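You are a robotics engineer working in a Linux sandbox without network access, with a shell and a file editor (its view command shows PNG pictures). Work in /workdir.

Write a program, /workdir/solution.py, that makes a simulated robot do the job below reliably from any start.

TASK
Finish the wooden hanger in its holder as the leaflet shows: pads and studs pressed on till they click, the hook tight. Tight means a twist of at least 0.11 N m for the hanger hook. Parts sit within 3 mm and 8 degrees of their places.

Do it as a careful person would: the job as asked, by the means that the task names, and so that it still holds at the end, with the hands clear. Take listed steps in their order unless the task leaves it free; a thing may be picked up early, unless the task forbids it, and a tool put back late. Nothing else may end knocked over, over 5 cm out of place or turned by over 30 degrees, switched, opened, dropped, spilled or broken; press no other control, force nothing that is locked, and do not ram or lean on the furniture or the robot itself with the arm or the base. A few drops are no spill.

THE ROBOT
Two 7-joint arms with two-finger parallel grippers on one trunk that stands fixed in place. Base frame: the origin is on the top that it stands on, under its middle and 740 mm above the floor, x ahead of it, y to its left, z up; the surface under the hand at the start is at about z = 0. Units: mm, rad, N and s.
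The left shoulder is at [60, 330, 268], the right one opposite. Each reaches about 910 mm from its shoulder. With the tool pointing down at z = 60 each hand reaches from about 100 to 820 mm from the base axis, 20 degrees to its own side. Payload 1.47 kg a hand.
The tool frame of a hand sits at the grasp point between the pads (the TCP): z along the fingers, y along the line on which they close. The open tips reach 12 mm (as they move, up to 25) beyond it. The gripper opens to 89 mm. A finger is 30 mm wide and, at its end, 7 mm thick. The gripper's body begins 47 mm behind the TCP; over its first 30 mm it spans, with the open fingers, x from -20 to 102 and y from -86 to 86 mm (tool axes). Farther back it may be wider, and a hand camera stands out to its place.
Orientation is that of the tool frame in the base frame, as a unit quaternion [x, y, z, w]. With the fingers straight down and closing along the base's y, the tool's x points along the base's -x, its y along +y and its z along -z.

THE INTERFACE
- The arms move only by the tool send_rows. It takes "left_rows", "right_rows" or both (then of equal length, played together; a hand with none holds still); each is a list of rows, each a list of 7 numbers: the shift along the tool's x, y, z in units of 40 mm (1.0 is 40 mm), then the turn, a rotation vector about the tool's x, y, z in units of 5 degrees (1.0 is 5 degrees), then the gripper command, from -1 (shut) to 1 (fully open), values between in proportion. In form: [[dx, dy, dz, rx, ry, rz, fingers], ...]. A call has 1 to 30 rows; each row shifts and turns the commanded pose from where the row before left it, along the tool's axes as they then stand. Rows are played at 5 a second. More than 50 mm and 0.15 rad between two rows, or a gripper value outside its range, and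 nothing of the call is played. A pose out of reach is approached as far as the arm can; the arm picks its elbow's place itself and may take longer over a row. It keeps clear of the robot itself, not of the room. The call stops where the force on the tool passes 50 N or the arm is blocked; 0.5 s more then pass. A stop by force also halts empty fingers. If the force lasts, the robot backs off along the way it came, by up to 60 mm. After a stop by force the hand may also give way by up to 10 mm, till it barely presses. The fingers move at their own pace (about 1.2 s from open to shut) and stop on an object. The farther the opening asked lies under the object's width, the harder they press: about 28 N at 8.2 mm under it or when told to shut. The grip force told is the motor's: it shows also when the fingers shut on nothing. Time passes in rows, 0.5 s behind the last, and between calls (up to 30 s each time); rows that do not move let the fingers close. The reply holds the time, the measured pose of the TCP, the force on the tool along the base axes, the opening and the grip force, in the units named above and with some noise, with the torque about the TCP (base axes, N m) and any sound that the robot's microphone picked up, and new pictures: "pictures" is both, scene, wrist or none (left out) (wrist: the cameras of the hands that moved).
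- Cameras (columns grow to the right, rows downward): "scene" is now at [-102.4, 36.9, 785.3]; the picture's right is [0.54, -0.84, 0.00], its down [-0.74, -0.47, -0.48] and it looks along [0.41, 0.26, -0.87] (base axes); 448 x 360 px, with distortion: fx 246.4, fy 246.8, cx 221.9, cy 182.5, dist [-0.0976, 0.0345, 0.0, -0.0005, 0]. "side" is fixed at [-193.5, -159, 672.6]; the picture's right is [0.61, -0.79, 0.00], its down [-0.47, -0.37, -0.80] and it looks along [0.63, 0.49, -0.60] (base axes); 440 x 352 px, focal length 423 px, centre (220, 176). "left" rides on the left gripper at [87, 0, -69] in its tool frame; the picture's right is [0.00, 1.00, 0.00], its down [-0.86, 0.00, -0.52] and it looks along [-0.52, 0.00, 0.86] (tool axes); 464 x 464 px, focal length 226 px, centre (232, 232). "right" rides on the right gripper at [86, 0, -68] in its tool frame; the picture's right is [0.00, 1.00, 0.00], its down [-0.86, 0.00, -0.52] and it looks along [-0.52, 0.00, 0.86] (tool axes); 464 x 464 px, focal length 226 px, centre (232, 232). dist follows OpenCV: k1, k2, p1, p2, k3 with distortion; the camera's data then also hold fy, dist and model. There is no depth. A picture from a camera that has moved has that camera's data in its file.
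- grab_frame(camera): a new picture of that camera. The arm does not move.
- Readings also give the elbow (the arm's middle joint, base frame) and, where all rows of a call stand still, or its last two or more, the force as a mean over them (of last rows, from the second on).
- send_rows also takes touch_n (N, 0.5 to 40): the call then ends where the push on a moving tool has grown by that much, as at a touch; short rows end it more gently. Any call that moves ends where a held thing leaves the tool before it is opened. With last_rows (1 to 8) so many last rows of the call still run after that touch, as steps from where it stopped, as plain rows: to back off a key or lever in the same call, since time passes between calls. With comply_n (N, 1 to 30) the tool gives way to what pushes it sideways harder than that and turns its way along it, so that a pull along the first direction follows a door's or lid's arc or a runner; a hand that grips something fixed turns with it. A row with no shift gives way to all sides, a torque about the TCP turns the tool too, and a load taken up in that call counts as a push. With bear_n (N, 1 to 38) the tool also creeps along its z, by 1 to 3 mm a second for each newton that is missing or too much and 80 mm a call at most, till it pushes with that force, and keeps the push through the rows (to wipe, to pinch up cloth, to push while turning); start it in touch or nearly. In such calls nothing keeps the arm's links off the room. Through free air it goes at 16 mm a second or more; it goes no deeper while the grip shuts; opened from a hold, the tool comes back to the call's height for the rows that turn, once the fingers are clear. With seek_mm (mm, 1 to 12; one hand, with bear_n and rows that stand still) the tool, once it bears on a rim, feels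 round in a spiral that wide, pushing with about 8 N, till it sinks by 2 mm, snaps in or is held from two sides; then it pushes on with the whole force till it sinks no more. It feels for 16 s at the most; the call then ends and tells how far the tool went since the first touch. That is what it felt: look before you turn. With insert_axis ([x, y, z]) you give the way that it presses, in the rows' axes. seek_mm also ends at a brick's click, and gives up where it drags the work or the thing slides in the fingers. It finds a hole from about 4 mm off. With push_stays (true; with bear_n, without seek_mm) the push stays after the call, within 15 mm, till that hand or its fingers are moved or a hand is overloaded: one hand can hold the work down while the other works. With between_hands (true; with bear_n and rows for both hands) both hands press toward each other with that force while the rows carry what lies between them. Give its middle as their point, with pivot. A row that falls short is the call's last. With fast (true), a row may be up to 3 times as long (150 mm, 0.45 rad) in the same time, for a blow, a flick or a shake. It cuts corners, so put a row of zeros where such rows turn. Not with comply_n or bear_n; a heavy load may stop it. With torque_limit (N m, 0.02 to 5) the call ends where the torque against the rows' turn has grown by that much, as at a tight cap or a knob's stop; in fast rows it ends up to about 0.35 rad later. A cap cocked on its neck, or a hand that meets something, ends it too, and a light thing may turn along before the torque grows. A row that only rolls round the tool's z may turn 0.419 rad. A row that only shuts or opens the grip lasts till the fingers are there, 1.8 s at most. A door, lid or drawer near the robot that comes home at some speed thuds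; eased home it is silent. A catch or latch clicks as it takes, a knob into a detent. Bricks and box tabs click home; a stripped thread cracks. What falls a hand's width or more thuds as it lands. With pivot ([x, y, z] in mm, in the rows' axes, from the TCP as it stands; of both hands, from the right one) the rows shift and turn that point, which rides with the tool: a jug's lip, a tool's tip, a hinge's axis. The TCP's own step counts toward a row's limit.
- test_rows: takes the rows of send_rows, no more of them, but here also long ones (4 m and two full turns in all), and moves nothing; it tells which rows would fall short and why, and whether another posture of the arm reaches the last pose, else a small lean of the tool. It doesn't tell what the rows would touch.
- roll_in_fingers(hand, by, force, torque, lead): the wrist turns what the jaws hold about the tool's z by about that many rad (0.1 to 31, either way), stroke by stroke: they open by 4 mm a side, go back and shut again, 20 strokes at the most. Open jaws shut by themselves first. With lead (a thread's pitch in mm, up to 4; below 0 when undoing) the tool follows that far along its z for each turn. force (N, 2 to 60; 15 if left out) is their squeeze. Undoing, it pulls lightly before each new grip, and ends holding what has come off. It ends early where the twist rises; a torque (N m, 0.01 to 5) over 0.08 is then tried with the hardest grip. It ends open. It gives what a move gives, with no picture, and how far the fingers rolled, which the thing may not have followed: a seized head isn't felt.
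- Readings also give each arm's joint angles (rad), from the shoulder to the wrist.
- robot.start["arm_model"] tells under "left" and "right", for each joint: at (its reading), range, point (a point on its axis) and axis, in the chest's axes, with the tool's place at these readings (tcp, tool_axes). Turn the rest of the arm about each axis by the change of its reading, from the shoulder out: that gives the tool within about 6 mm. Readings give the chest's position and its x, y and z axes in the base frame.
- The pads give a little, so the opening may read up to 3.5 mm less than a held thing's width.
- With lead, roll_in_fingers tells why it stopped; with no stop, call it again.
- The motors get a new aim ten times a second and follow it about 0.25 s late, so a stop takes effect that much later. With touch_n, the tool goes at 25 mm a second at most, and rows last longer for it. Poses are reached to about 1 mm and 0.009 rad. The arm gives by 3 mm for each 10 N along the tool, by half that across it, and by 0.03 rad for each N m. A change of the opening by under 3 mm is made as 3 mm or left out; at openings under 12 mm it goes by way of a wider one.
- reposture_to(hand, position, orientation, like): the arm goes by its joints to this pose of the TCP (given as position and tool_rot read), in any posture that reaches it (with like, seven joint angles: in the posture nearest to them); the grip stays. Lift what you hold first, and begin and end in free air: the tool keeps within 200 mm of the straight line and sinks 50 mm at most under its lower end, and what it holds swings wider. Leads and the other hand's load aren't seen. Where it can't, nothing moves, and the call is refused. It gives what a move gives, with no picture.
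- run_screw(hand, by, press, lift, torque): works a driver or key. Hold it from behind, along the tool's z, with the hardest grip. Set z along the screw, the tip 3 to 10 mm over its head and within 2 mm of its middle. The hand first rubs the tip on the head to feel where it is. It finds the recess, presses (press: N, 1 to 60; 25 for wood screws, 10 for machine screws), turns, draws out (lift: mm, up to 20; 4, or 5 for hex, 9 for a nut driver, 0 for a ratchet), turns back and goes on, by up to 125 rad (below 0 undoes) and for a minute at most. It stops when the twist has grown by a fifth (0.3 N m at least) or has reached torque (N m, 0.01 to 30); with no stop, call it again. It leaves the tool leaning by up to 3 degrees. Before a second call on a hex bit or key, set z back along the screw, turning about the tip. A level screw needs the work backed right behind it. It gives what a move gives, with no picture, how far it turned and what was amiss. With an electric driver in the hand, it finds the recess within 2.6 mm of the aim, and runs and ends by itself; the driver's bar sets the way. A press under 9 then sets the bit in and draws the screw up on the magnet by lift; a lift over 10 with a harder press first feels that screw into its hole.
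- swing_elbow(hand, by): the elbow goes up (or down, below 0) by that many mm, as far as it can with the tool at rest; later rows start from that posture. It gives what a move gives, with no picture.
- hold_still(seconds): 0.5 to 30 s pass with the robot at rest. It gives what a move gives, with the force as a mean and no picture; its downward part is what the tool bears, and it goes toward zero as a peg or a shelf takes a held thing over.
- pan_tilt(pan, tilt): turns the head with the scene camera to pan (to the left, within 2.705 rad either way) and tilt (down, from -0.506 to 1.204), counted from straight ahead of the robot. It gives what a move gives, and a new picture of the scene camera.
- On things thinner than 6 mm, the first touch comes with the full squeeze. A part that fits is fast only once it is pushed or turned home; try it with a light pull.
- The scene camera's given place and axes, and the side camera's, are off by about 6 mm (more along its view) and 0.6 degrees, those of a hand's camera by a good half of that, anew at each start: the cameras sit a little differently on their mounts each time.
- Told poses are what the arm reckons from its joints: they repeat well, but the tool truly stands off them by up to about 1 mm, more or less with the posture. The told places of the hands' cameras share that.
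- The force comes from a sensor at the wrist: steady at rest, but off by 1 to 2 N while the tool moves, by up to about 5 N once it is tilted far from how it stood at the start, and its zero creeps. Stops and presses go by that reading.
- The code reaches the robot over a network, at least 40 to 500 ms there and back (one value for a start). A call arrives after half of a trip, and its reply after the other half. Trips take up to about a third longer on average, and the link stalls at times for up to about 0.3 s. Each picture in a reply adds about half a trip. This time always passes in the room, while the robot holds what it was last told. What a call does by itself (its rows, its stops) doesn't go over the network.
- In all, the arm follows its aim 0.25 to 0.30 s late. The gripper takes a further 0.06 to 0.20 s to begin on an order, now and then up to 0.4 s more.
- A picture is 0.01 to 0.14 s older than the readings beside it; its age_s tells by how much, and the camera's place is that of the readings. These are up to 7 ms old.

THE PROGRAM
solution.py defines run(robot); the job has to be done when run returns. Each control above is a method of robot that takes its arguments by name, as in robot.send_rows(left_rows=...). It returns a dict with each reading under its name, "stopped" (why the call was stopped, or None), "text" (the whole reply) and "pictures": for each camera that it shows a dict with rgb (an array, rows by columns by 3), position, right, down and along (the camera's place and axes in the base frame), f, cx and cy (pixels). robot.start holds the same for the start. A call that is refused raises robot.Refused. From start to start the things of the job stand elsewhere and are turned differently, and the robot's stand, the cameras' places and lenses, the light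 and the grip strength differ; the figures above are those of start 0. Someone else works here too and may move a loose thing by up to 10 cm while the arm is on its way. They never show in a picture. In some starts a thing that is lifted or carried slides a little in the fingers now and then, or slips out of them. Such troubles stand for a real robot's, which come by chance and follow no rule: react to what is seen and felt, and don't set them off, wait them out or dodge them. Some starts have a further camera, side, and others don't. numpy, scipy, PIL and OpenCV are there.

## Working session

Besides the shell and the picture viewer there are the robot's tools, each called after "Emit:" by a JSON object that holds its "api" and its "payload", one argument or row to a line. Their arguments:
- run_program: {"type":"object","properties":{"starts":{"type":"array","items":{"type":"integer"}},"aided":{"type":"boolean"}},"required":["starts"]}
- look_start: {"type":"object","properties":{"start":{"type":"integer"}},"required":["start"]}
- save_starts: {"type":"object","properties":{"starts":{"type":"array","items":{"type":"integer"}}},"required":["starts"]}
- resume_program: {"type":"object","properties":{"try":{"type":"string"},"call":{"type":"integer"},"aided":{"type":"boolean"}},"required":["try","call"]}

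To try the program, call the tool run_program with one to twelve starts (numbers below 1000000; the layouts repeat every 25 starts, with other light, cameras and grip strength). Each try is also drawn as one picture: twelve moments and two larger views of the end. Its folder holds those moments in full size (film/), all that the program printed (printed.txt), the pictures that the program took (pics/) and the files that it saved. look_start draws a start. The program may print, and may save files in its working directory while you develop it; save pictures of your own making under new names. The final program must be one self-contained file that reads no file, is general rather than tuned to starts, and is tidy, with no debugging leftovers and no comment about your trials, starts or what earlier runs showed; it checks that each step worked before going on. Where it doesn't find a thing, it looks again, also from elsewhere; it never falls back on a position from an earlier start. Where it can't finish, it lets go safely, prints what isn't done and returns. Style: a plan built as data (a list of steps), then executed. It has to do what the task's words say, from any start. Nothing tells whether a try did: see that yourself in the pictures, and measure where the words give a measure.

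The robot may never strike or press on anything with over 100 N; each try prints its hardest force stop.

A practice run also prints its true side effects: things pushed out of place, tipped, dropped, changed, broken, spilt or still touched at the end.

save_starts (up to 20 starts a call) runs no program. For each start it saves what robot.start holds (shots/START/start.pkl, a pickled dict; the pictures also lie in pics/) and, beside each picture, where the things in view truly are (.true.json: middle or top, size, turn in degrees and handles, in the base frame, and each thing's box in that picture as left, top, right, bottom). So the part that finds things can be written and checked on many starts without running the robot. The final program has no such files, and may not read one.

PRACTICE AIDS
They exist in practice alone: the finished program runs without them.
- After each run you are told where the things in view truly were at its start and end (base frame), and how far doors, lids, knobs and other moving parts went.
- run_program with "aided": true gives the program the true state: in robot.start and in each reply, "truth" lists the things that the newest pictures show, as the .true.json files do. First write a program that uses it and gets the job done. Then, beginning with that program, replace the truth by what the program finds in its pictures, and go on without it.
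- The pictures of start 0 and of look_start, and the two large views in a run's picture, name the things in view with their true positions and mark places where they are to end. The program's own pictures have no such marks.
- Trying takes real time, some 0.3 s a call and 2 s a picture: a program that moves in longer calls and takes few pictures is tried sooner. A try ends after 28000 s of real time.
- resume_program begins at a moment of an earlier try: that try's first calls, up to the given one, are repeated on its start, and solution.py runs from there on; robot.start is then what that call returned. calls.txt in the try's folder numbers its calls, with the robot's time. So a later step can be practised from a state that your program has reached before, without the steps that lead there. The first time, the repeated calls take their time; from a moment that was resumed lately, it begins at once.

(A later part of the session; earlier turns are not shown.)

```bash
cd /workdir && cat src/80_job.py; cat dev.py; cat sm.py
```

```text
# ---------------------------------------------------------------- moving parts

class Hand:
    """An arm with its planner; the fitting arm also uses its camera."""

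    def __init__(self, arm, fitter, world, parking):
        self.arm, self.world, self.parking = arm, world, arm.chain.tools(np.array(parking))
        self.eyes = Eyes(arm, world) if arm is fitter else None
        self.planner = Planner(arm.chain, fitter.chain, world)
        self.load = None        # the move under way while a part is in the fingers

    def space(self, *without):
        return Space(self.arm.chain, self.world, without)

    def park(self):
        self.arm.travel(self.parking, self.space())

    def take(self, move):
        """Picks the part up and carries it to just above its target."""
        arm, part, grip = self.arm, move.part, move.grip
        arm.fingers(grip.opening)
        self.planner.failures.append(grip)
        arm.travel(move.pick, self.space(), hover=HOVER)
        if self.eyes and not self.eyes.confirm(part):
            raise Trouble(f"the {part.kind.name} does not lie as it seemed to")
        part.views = []
        self.lower(move.pick, force=5)
        if arm.tool[2, 3] > move.pick[2, 3] + 3:
            arm.lift(HOVER)
            raise Trouble(f"the fingers met something on their way to the {part.kind.name}")
        arm.fingers(0)
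        width = arm.opening
        if abs(width - grip.width) > grip.slack:
            arm.fingers(grip.opening)
            arm.lift(HOVER)
            raise Trouble(f"the fingers closed to {width} mm on the {part.kind.name}")
        self.load, arm.held = move, width
        arm.lift(HOVER)
        self.carry()
        self.planner.failures.remove(grip)

    def lower(self, goal, force):
        """Goes down to a pose from above it; tells whether a touch stopped it."""
        arm = self.arm
        arm.glide(moved(goal, (arm.aim[2, 3] - goal[2, 3]) * UP))
        return (arm.aim[2, 3] > goal[2, 3] + 20 and arm.line(moved(goal, 16 * UP), step=4, touch_n=force)
                or arm.line(goal, step=1.5, touch_n=force))

    def carry(self):
        move = self.load
        self.arm.travel(move.drop, self.space(move.part), loaded_balls(move.part, move.grip), HOVER)

    def put_down(self):
        """Sets the load on the table, from above its target."""
        arm, move = self.arm, self.load
        self.lower(moved(move.drop, -2 * UP), force=2.5)
        arm.glide(moved(arm.tool, 0.5 * UP))
        move.part.stops.append(move.target[:3, 3])
        self.let_go()

    def let_go(self):
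        move, self.load = self.load, None
        move.part.place, move.part.rest = move.target, move.grip.rest_after
        self.arm.fingers(release_opening(move.part.kind, move.grip))
        self.arm.lift(HOVER)

    def unload(self):
        """Returns a load that did not get to its target to where it was taken from, unless it has slipped out."""
        part, grip = self.load.part, self.load.grip
        if self.arm.held:
            self.load = Move(part, replace(grip, purpose=SHIFT, rest_after=part.rest, tool_after=grip.tool), part.place)
            self.carry()
            self.put_down()
        else:
            part.place, self.load = flat_pose(*(3 * self.arm.tool + part.place)[:2, 3] / 4, 0), None
            self.arm.lift(HOVER)

    def retire(self):
        """Sets down what is still in the fingers right where it is, and moves away."""
        if self.arm.held:
            self.lower(moved(self.arm.aim, (20 - self.arm.aim[2, 3]) * UP), force=2.5)
            self.let_go()
        self.park()


# ---------------------------------------------------------------- fitting parts

def set_on(hand, rim, feel):
    """Lowers the load onto its pin. If it lands on the pin's rim, that high above home, feels for the hole with that force."""
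    arm, name, seat = hand.arm, hand.load.part.kind.name, hand.load.drop
    if abs(arm.opening - arm.held) > 2:
        raise Trouble(f"the {name} has turned in the fingers")
    hand.lower(moved(seat, -3 * UP), force=2.5)
    for width in (4, 5, 6):
        if not min(rim) - 2.5 < arm.tool[2, 3] - seat[2, 3] < max(rim) + 3.5:
            break
        arm.rest(3, bear_n=feel, seek_mm=width)
    height = arm.tool[2, 3] - seat[2, 3]
    if height > min(rim) - 2.5:
        arm.lift(HOVER)
        raise Trouble(f"the {name} stopped {height:.1f} mm above home")


def feel_top(hand, move):
    """Lowers the fingertips onto a part that was let go on the hanger; tells how far above home it sits."""
    arm, part = hand.arm, move.part
    top = moved(move.drop, (move.target[2, 3] + part.kind.height + tip_reach(arm.asked) - move.drop[2, 3]) * UP)
    if not hand.lower(moved(top, -4 * UP), force=3):
        arm.lift(HOVER)
        part.place = flat_pose(*top[:2, 3], 0)
        raise Trouble(f"the {part.kind.name} is not on its pin")
    return arm.tool[2, 3] - top[2, 3]


def press_on(hand):
    """Sets a stud or a pad on its pin and presses on it with the shut fingers till it clicks."""
    arm, move, kind, clicks = hand.arm, hand.load, hand.load.part.kind, hand.arm.clicks
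    set_on(hand, rim=(8.5, 11.5) if kind is PAD else (8.5,), feel=8)
    hand.let_go()
    arm.fingers(0)
    for _ in range(3):
        if arm.clicks == clicks:
            feel_top(hand, move)
            arm.press((10, 18, 25, 31, 37, 42, 43))
    arm.lift(HOVER)
    if arm.clicks == clicks:
        raise Failure(f"the {kind.name} does not click")


def slip_on(hand):
    """Slips the ring over the thread and the post, and makes sure with a finger on either side that it is down."""
    arm, move = hand.arm, hand.load
    set_on(hand, rim=(16, 28), feel=5)
    arm.line(moved(arm.tool, -14 * UP), step=1.2, touch_n=2.5)
    hand.let_go()
    arm.fingers(14)
    if feel_top(hand, move) > 2:
        arm.press((6, 10))
    height = feel_top(hand, move)
    arm.lift(HOVER)
    if height > 2.5:
        raise Failure(f"the size ring sticks {height:.1f} mm above home")


TIGHT = 0.2                 # N m: safely over the 0.11 asked
THREAD_TURNS = 4            # it is 1 mm a turn; the hook seats after whole turns from where it was set on
TIGHTENING_ANGLE = 10 * DEG  # from seated to tight
STROKE_END = -130 * DEG     # the wrist's yaw, counted as in a stance


def regrip_hook(arm, hold):
    """Lets go of the hook's loop and takes it in this pose or half a turn from it, whichever leaves room for a stroke."""
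    arm.fingers(64)
    start, end = arm.chain.stances(arm.aim), arm.chain.stances(hold)
    end[3] = STROKE_END + 100 * DEG + (end[3] - STROKE_END - 100 * DEG) % np.pi
    arm.play(arm.chain.tools(np.linspace(start, end, 16)[1:]))
    arm.glide(arm.chain.tools(end))
    arm.fingers(0)
    arm.held = 2.0


def is_on_thread(arm):
    """Whether the load is held from both sides."""
    middle, stops = arm.aim, []
    for side in (-1, 1):
        stops.append(arm.line(middle @ pose((0, 7 * side, 0)), step=1.2, touch_n=2.5))
        arm.line(middle)
    return all(stops)


def tighten(arm, unloaded, plane):
    """Turns the hook on in small steps until it is tight and in the hanger's plane; tells whether it came tight."""
    for _ in range(14):
        arm.play([arm.aim @ pose(turn=(0, 0, 1.5 * DEG))] * 5)
        twist = arm.read("ft_torque")[2] - unloaded
        if twist >= (TIGHT if turn_to_plane(arm.tool, plane) < 0.5 * DEG else 2 * TIGHT):
            return True
    return twist >= TIGHT


def turn_to_plane(tool, plane):
    """How much further the loop in the fingers has to be turned to lie in the plane."""
    return wrap(2 * (azimuth(tool[:, 0]) - azimuth(plane[:, 0]))) / 2


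def screw_on(hand):
    """Sets the hook on the thread and turns it by its loop, half a turn at a time, until it is tight."""
    arm, hanger = hand.arm, hand.world.hanger
    set_on(hand, rim=(10.5, 12), feel=5)
    if not is_on_thread(arm):
        arm.lift(HOVER)
        raise Trouble("the hook went down beside the thread")
    hold, to_go = moved(hand.load.drop, THREAD_TURNS * UP), 2 * np.pi * THREAD_TURNS
    while to_go > -3 * np.pi:
        regrip_hook(arm, hold)
        arm.rest(3)
        start, unloaded, yaw = arm.aim, arm.read("ft_torque")[2], arm.chain.stances(arm.aim)[3]
        angles = [0.0]
        while angles[-1] < yaw - STROKE_END - 5 * DEG:
            angles.append(angles[-1] + (2 if abs(to_go - angles[-1]) < 25 * DEG else 10) * DEG)
        stopped = arm.play([start @ pose((0, 0, angle / (2 * np.pi)), (0, 0, angle)) for angle in angles], torque_limit=0.1)
        if stopped and tighten(arm, unloaded, hanger):
            break
        to_go -= yaw - arm.chain.stances(arm.aim)[3]
        # A hand that turns beside the thread's axis is pulled toward it.
        pull = arm.read("wrist_force") * (1, 1, 0)
        hold = moved(arm.aim, unit(pull) * np.clip(0.2 * (np.linalg.norm(pull) - 1), 0, 1))
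    else:
        hand.let_go()
        raise Failure("the hook does not come tight")
    askew = abs(turn_to_plane(arm.tool, hanger)) / DEG
    hand.let_go()
    if to_go > 3 * np.pi or askew > 8:
        raise Failure(f"the hook came tight {askew:.0f} degrees off its place, with up to {to_go / (2 * np.pi):.1f} turns to go")


# ---------------------------------------------------------------- the plan

@dataclass(frozen=True)
class Step:
    title: str
    kind: Kind
    home: np.ndarray        # in the hanger's frame
    fit: Callable


PLAN = [
    Step("press on the left stud", STUD, pose((-67, 0, STUD.seat)), press_on),
    Step("press on the right stud", STUD, pose((67, 0, STUD.seat)), press_on),
    Step("press on the left pad", PAD, pose((-124, 0, PAD.seat)), press_on),
    Step("press on the right pad", PAD, pose((124, 0, PAD.seat)), press_on),
    Step("slip the size ring over the post", RING, pose((0, 0, RING.seat)), slip_on),
    Step("screw the hook tight", HOOK, pose((0, 0, HOOK.seat), (0, 0, TIGHTENING_ANGLE)), screw_on),
]
MOVES_PER_STEP = 24


class Job:
    """The left hand does the work; the right one only shifts parts that the left cannot get at."""

    def __init__(self, robot):
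        left, right = Arm(robot, "left"), Arm(robot, "right")
        self.world = World(left.chain.foot, right.chain.foot, mast=robot.start["pictures"]["scene"]["position"])
        self.worker = Hand(left, left, self.world, parking=(480, 100 * DEG, SAFE_HEIGHT + 70, 0, 0))
        self.helper = Hand(right, left, self.world, parking=(300, -20 * DEG, SAFE_HEIGHT, 110 * DEG, 0))
        self.latest = None      # the part that was handled last

    def prepare(self):
        self.helper.park()
        for attempts_left in (2, 1, 0):
            try:
                return self.worker.eyes.learn_table()
            except Trouble:
                if not attempts_left:
                    raise

    def loose(self, kind, home):
        """The loose parts of this kind: the one under way first, then the nearest."""
        parts = [part for part in self.world.parts if part.kind is kind and not part.fitted]
        return sorted(parts, key=lambda part: (part is not self.latest, np.linalg.norm(part.middle - home[:3, 3])))

    def choose(self, step):
        """The hand and the move that bring the step nearer."""
        worker, helper, home = self.worker, self.helper, self.world.hanger @ step.home
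        if not self.loose(step.kind, home):
            worker.eyes.gather_parts(worker.eyes.survey())
        for part in self.loose(step.kind, home):
            worker.eyes.study(part)
            move = worker.planner.next_move(part, worker.arm.aim, home) or worker.planner.clearing_move(part, worker.arm.aim)
            if move:
                if move.part is not part:
                    worker.eyes.study(move.part)
                return worker, move
            move = helper.planner.next_move(part, helper.arm.aim)
            if move:
                return helper, move
            part.views = part.views[-1:]
        for hand in (worker, helper):
            hand.arm.chain.missed.clear()
        raise Trouble(f"found no {step.kind.name} that the fingers can get at")

    def do(self, step):
        for _ in range(MOVES_PER_STEP):
            try:
                self.unload()
                hand, move = self.choose(step)
                if hand is self.helper:
                    self.make_room()
                self.latest = move.part
                hand.take(move)
                if move.grip.purpose == FIT:
                    step.fit(hand)
                    move.part.fitted = True
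                    return
                hand.put_down()
            except Trouble as trouble:
                print(f"{step.title}: {trouble}")
        raise Failure(f"could not {step.title}")

    def make_room(self):
        """Parks the worker, with the bulge of its shoulder turned away from the helper."""
        self.worker.park()
        self.worker.arm.reposture(self.worker.parking, twist=1.3)

    def unload(self):
        """Puts back what the hands still hold, and gets the helper out of the way."""
        for hand in (self.helper, self.worker):
            if hand.load:
                hand.unload()
        if np.linalg.norm((self.helper.arm.tool - self.helper.parking)[:3, 3]) > 20:
            self.helper.park()
            self.worker.arm.reposture(self.worker.arm.aim)
            for part in self.world.parts:
                part.views = []


def run(robot):
    job, steps = Job(robot), list(PLAN)
    try:
        job.prepare()
        while steps:
            job.do(steps[0])
            steps.pop(0)
    except (Trouble, Failure, robot.Refused) as trouble:
        print(f"Stopped: {trouble}")
    for tidy_up in (job.unload, job.helper.retire, job.worker.retire):
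        try:
            tidy_up()
        except (Trouble, robot.Refused) as trouble:
            print(f"While clearing the hands: {trouble}")
    print("Not done: " + "; ".join(step.title for step in steps) if steps else "The hanger is finished.")


# ======================= development wrapper (not part of the final program)
import pickle,time,traceback
np.set_printoptions(suppress=True,linewidth=220,precision=1)
_log=[None]; _n=[0]; _job=[None]
def L(*a): print(*a,file=_log[0],flush=True)
_print=print
def print(*a,**k):
    if 'file' in k: _print(*a,**k)
    else: L('!!',*a)
def _fp(T): return np.r_[T[:2,3],azimuth(T[:,0])/DEG]
def _d(c,t): s=c.stances(t); return f'r{s[0]:.0f}b{s[1]/DEG:.0f}z{s[2]:.0f}y{s[3]/DEG:.0f}p{s[4]/DEG:.0f}'
def _wrap(cls,name,after=None,before=None):
    f=getattr(cls,name)
    def g(self,*a,**k):
        if before: before(self,*a,**k)
        r=f(self,*a,**k)
        if after: after(self,r,*a,**k)
        return r
    setattr(cls,name,g)
def _tr(arm,kind,near):
    T=[t for t in arm.reading.get('truth',[]) if t['name'].split()[-1]==kind.name.split()[-1]]
    t=min(T,key=lambda t:np.linalg.norm(t['centre']-near),default=None)
    return (t['centre'],t['yaw'],t['tilt']) if t else ''
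def _shot(self,view):
    j=_job[0]; w=self.world; ld=j.worker.load or j.helper.load; view.n=_n[0]
    pickle.dump(dict(self.arm.reading,mount=self.mount.copy(),hanger=w.hanger,table=np.packbits(w.table),leaf=[s.corners for s in w.leaflet_solids],parts=[(p.kind.name,p.rest,p.place,p.fitted) for p in w.parts],
        load=ld and (ld.part.kind.name,ld.part.rest,ld.grip.tool,ld.drop)),open(f'snap{_n[0]:03d}.pkl','wb')); _n[0]+=1
    if ld: L('  held',view.n,self.arm.tool[:3,3],self.arm.opening,_tr(self.arm,ld.part.kind,self.arm.tool[:3,3]))
_wrap(Eyes,'shoot',_shot)
_wrap(Eyes,'learn_table',lambda s,r:(L('hanger',_fp(s.world.hanger),[(t['centre'],t['yaw']) for t in s.arm.reading.get('truth',[]) if 'wooden' in t['name']],'mount',s.mount[:3,3],(turn_between(np.eye(4),s.mount)/DEG).round(2).tolist())))
_wrap(Eyes,'gather_parts',lambda s,r,v:L('parts',[x.n for x in v],*[f'{p.kind.name} {p.rest} {_fp(p.place).round()} {p.support:.2f};' for p in s.world.parts if not p.fitted]))
_wrap(Eyes,'find_again',lambda s,r,p,v,near=None:L(' see',[x.n for x in v],r,p.kind.name,p.rest,_fp(p.place),round(p.support,2),'?'*int(p.doubtful),_tr(s.arm,p.kind,p.middle)))
_wrap(Eyes,'sighting',lambda s,r,p,v,near=None:r or len(v)>1 or near is None or L(' see',[v[0].n],'False blind',_tr(s.arm,p.kind,p.middle)))
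_wrap(Hand,'take',before=lambda s,m:L(f't={s.arm.reading["time_s"]}',s.arm.side,['FIT','TURN','SHIFT'][m.grip.purpose],m.part.kind.name,_d(s.arm.chain,m.pick),'w',m.grip.width,m.grip.opening,'->',_d(s.arm.chain,m.drop),_fp(m.target)))
def _played(s,r,poses,pictures='none',**o):
    R=s.reading; ld=_job[0].worker.load; fit=ld and ld.grip.purpose==FIT; touch='force on the tool changed' in str(r)
    if 'out of reach' in R['text']: L('   REACH',_d(s.chain,poses[-1]),s.read('joint angles'))
    if touch and (ld and not fit and abs((s.tool-ld.drop)[2,3])<2.5 or o.get('touch_n')==3): return
    if r or 'bear_n' in o or 'heard' in R or ('torque_limit' in o and np.linalg.norm(s.read('wrist_force'))>2):
        L('   ',*[k[:4]+str(round(v,1)) for k,v in o.items()],(s.tool-ld.drop)[:3,3]@_job[0].world.hanger[:3,:3] if ld else s.tool[:3,3],'F',s.read('wrist_force'),'o',s.opening,R.get('heard',''),'' if touch else str(r or '').split('):')[-1][:16],'FORCESTOP'*('passed its limit' in str(r)))
def _wrapf(name,after):
    f=globals()[name]
    def g(*a,**k):
        r=f(*a,**k); after(r,*a,**k); return r
    globals()[name]=g
_wrapf('feel_top',lambda r,*a:L('    top',round(r,1)))
_wrapf('tighten',lambda r,arm,u,pl:L('    TIGHT',r,round(arm.read('ft_torque')[2]-u,3),round(turn_to_plane(arm.tool,pl)/DEG,1)))
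_wrap(Arm,'play',_played)
def _reaches(s,r,poses):
    if not r:
        o=poses[:-1][::-(len(poses) // 29 + 1)][::-1] + poses[-1:]; t=s.robot.test_rows(**s.rows(o))["text"]; t=t[t.index('(row ')+5:]
        L('  short',s.side,_d(s.chain,o[int(t.split(':')[0])-1]),'of',len(o),t[:90],'goal',_d(s.chain,o[-1]))
_wrap(Arm,'reaches',_reaches)
def _re(s,r):
    sw=s.chain.elbow_swing(s.read('joint angles')[None])[0]/DEG
    if max(sw,s._sw)>55: L('  elbow',f'{s._sw:.0f}>{sw:.0f}',_d(s.chain,s.aim),s.reading[s.side+'_joint angles'])
_wrap(Arm,'raise_elbow',_re,lambda s:setattr(s,'_sw',s.chain.elbow_swing(s.read('joint angles')[None])[0]/DEG))
_wrap(Arm,'reposture',lambda s,r,g,twist=0:L('  reposture',s.side,r,_d(s.chain,g)))
_wrap(Hand,'carry',lambda s,r:s.eyes.shoot() if s.load.grip.purpose==FIT else None)
_wrap(Hand,'unload',before=lambda s:s.arm.held or L('  slip at',s.arm.tool[:3,3],_d(s.arm.chain,s.arm.tool)))
_wrap(Job,'prepare',before=lambda s:_job.__setitem__(0,s))
_run=run
def run(robot):
    _log[0]=open('log.txt','w'); t=time.process_time()
    try: _run(robot)
    except Exception: L(traceback.format_exc()); raise
    L('cpu',round(time.process_time()-t))
import sys,glob,re
for d in sorted(glob.glob(f'/workdir/runs/{sys.argv[1]}*'),key=lambda d:int(d.split('start')[1])):
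    o=[]
    for l in open(d+'/log.txt'):
        w=l.split() or ['']; v=re.findall(r'\[([^\]]*)\]',l)
        if l.startswith('parts'): o.append('<'+' '.join(x.strip(';')[2:] for x in re.findall(r'0\.\d\d;',l))+'>')
        elif l.startswith('t='): o.append('|'+('R' if w[1]=='right' else '')+w[2][0]+w[3][:2])
        elif l.startswith(' see'):
            if 'False' in l: o.append('x')
            elif '?' in l: o.append('?')
        elif l.startswith('!!'): o.append('!'+l.split(':')[-1].strip()[4:32].replace(' ','_'))
        elif 'FORCESTOP' in l: o.append('FORCESTOP')
        elif w[0].startswith('bear'): o.append('s('+','.join(v[0].split())+')')
        elif 'snap' in w: o.append('c'+v[1].split()[2].split('.')[0])
        elif w[0]=='TIGHT': o.append(' '.join(w))
        elif w[0] in('REACH','elbow','short','reposture','cpu','Traceback'): o.append(' '.join(w[:2]))
        elif w[0].startswith('torq') and 'torque' not in l: o.append('F('+','.join(v[1].split())+')')
    t=' '.join(o).replace(' |','|').replace('part_slipped_out_of_the_fing','SLIP').replace('reposture left','rp')
    if len(sys.argv)>2:
        t=re.sub(r'<[\d ]*>','<>',t); t=re.sub(r'_is_not_where\w*','?',t); t=re.sub(r'!d_no_\w*','!NO',t); t=re.sub(r'_does_not_lie\w*','~',t); t=re.sub(r' [sF]\([^)]*\)| rp','',t); t=t.replace(' x','x').replace(' ?','?').replace('!he_hanger_is_finished.','OK')
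    print(d.split('start')[1]+':',t)
```

```bash
cd /workdir && cp -r src src_bak_036 && awk 'length>120 {print FILENAME":"FNR": "length}' src/*.py | wc -l; awk 'length>128 {print FILENAME":"FNR": "length": "$0}' src/*.py; cat ed.py
```

```text
49
src/15_parts.py:176: 131:             shape=[lathe((0, 7.5), (9, 7.5), (13, 5.2)), lathe((13, 5.2), (16, 5.2)), lathe((16, 5.2), (19, 8), (23, 8), (25, 6))],
src/30_world.py:49: 131:         """Whether something bears the part, it is not inside the hanger, and the table ends where it would reach under its top."""
src/50_planner.py:128: 134:                         self.grip_ease(later, targets[index] @ flat_pose(0, 0, yaw), onward).max() > 0.9 for yaw in (-0.25, 0, 0.25)):
src/65_vision.py:101: 131:         sparkle = blurred(np.abs(light - cv2.medianBlur(np.clip(150 + 100 * light, 0, 255).astype(np.uint8), 21) / 100 + 1.5), 0.8)
src/65_vision.py:170: 131:         rim = solid.corners[cv2.convexHull(view.project(apply(frame, solid.corners)).astype(np.float32), returnPoints=False)[:, 0]]
src/65_vision.py:350: 137:             if 0.45 < extent / view.scale(point) / kind.radius < 7 and (near is None or np.linalg.norm(point - near) < kind.radius + 15):
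src/65_vision.py:366: 139:         part.doubtful = any(part.overlaps(rival) and not part.lies_like(rival) and rival.support > part.support - 0.008 for rival in tried)
src/70_eyes.py:27: 132:         choices = np.array(list(itertools.product(np.array(ALL_ROUND) * DEG, np.array((-15, 0, 15, 30)) * DEG, (1, 1.3, 1.7, 2.2))))
src/70_eyes.py:29: 131:         tools = np.array([tool_pose(point, way, pitch) @ pose(-self.lens - far * distance * sight) for way, pitch, far in choices])
src/70_eyes.py:99: 132:                 world.parts += [part for part in find_parts(kind, views, world.parts) if part.support > least][:world.missing(kind)]
src/70_eyes.py:154: 130:         if gone or not self.find_again(part, part.views, part.middle) or np.linalg.norm((part.place - before.place)[:2, 3]) > 2.5:
src/80_job.py:215: 129:         raise Failure(f"the hook came tight {askew:.0f} degrees off its place, with up to {to_go / (2 * np.pi):.1f} turns to go")
def sub(f,a,b):
    import glob
    f=glob.glob(f'/workdir/src/{f}*')[0] if f[0].isdigit() else f
    s=open(f).read(); assert s.count(a)==1,(f,a,s.count(a)); open(f,'w').write(s.replace(a,b))
```

```bash
cd /workdir && awk 'length>120 && length<=128 {print FILENAME":"FNR":"$0}' src/*.py
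```

```text
src/10_shapes.py:94:BEHIND_LEAFLET = [Solid(apply(flat_pose(0, 185, yaw), box((-900, 900), (0, 600), (0, 1200)).corners)) for yaw in (-0.2, 0.2)]
src/10_shapes.py:128:        knuckle = np.linspace((0, side * (half + 8), tip - 50), (0, side * (47 + 0.36 * opening), -44 - 0.3 * opening), 4)
src/15_parts.py:55:                replace(grip, tool=turned @ grip.tool, rest_after=rest_after, tool_after=motion @ grip.tool) for grip in grips)
src/15_parts.py:130:            grips += [Grip(SHIFT, pose(point, (0, 0, yaw * DEG)) @ tool, width, width + 2 * gap, awkward + 10 / gap, slack)
src/15_parts.py:166:                                       for x in range(-15, 16, 5) for side in (-1, 1) for y in (0, 7)]) for grip in grips])
src/15_parts.py:185:           shape=[Solid([(x, side * y, z) for x in (-21, 21) for side in (-1, 1) for y, z in ((18, 12), (18, 24), (12, 30))]),
src/15_parts.py:187:           rests={"upright": pose(), "on end": lying(30, 21), "on side": lying(30, 18, np.pi / 2), "inverted": inverted(30)})
src/15_parts.py:192:for pad_rest, pad_width, pad_length in (("upright", 36, 42), ("inverted", 36, 42), ("on end", 36, 30), ("on side", 42, 30)):
src/15_parts.py:206:                f"{way} {side}": lying(82, height, roll * DEG, droop * DEG) for side, roll in (("left", 90), ("right", -90))
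src/15_parts.py:213:    HOOK.allow(f"propped {hook_side}", NUT_PINCHES + wire_pinches(f"propped {hook_side}"), f"lying {hook_side}", rise=0.5)
src/40_kinematics.py:77:                step = (slope @ np.linalg.solve(np.swapaxes(slope, 1, 2) @ slope + 1e-3 * np.eye(6), error[..., None]))[..., 0]
src/40_kinematics.py:152:                if (self.hand_gaps(tools, cover) > margins).all() and self.followed([*tools, (over + goal) / 2, goal], angles):
src/50_planner.py:60:                targets = self.homes(part, grip, space, home) if purpose == FIT else self.spots(part, grip, space, away_from)
src/50_planner.py:101:        targets = np.array([home @ flat_pose(0, 0, k * 2 * np.pi / part.kind.symmetry) for k in range(part.kind.symmetry)])
src/50_planner.py:118:        ways = np.linalg.norm(spots - part.middle, axis=1) + 0.5 * np.linalg.norm(spots - self.world.hanger[:3, 3], axis=1)
src/60_arm.py:166:        """Goes to the elbow-up posture for this pose, with the shoulder twisted that far to the left under the upper arm."""
src/65_vision.py:102:        scores = {"wood": woody, "pink": rosiness / 0.5, "yellow": (yellow - 2.2 * np.maximum(red, 0)) / 0.8, "pale": paleness,
src/65_vision.py:103:                  "chrome": np.maximum(paleness, shrunk(bare, 2) * sparkle / 0.45), "paper": (warmth < -0.15) & (light > 0),
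src/65_vision.py:173:    points = np.vstack([start + (np.arange(n)[:, None] + 0.5) / n * (end - start) for (start, end), n in zip(segments, counts)])
src/65_vision.py:176:    (left, left_normals), (right, right_normals) = (cast(HANGER, eye, unit(points + side * aside - eye)) for side in (-1, 1))
src/65_vision.py:215:            pull = strengths * np.exp(-0.5 * ((offsets - (slopes @ change)[:, None]) / width) ** 2) * lengths[:, None] / 10
src/65_vision.py:216:            change = np.linalg.solve(slopes.T @ (pull.sum(1)[:, None] * slopes) + np.eye(9), slopes.T @ pull @ offsets - total)
src/65_vision.py:234:        hiding = [solid for solid in view.world.hanger_solids if (solid.cast(view.eye, corners - view.eye)[0] < 0.98).any()]
src/65_vision.py:305:            drawn = patch.draw(shape, pose(patch.view.on_level(centre, level + height) - height * UP, (0, 0, yaw)) @ lie)
src/65_vision.py:309:            matches.append((match / (np.linalg.norm(model) + 1), yaw, patch.view.on_level(centre + at - reach, level + height)))
src/65_vision.py:313:    guesses = sorted((guess for guess in guesses if patch.view.world.lets_rest(guess, 12)), key=lambda guess: -guess.support)
src/65_vision.py:319:    """The area, the centre and the extent of each blob of this colour, in pixels. The higher level stands out of glare."""
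src/65_vision.py:332:                                          [patch for patch in patches if patch.valid.any()], (0.7, 0.7, 1 / kind.radius))
src/65_vision.py:355:               if np.linalg.norm(view.project([part.middle])[0] - centre) < 0.6 * kind.radius * view.scale(point)) < 1.3:
src/70_eyes.py:25:        """A view of the point from a clear place near by: from another side than other views, or with this yaw of the tool."""
src/70_eyes.py:35:            costs += 1.5 * (cast(self.world.leaflet_solids + self.world.robot_solids, point + aside + 8 * UP, -rays)[0] < 60)
src/70_eyes.py:87:        world.set_hanger(fit_hanger(views, world.hanger, world.robot_solids + world.leaflet_solids, leeway, (3, 2, 1.2, 1)))
src/70_eyes.py:109:        return next((seen for seen in found if seen.support > least and np.linalg.norm(seen.middle - part.middle) < 250), None)
src/80_job.py:90:    """Lowers the load onto its pin. If it lands on the pin's rim, that high above home, feels for the hole with that force."""
src/80_job.py:153:    """Lets go of the hook's loop and takes it in this pose or half a turn from it, whichever leaves room for a stroke."""
src/80_job.py:202:        stopped = arm.play([start @ pose((0, 0, angle / (2 * np.pi)), (0, 0, angle)) for angle in angles], torque_limit=0.1)
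src/80_job.py:270:            move = worker.planner.next_move(part, worker.arm.aim, home) or worker.planner.clearing_move(part, worker.arm.aim)
```

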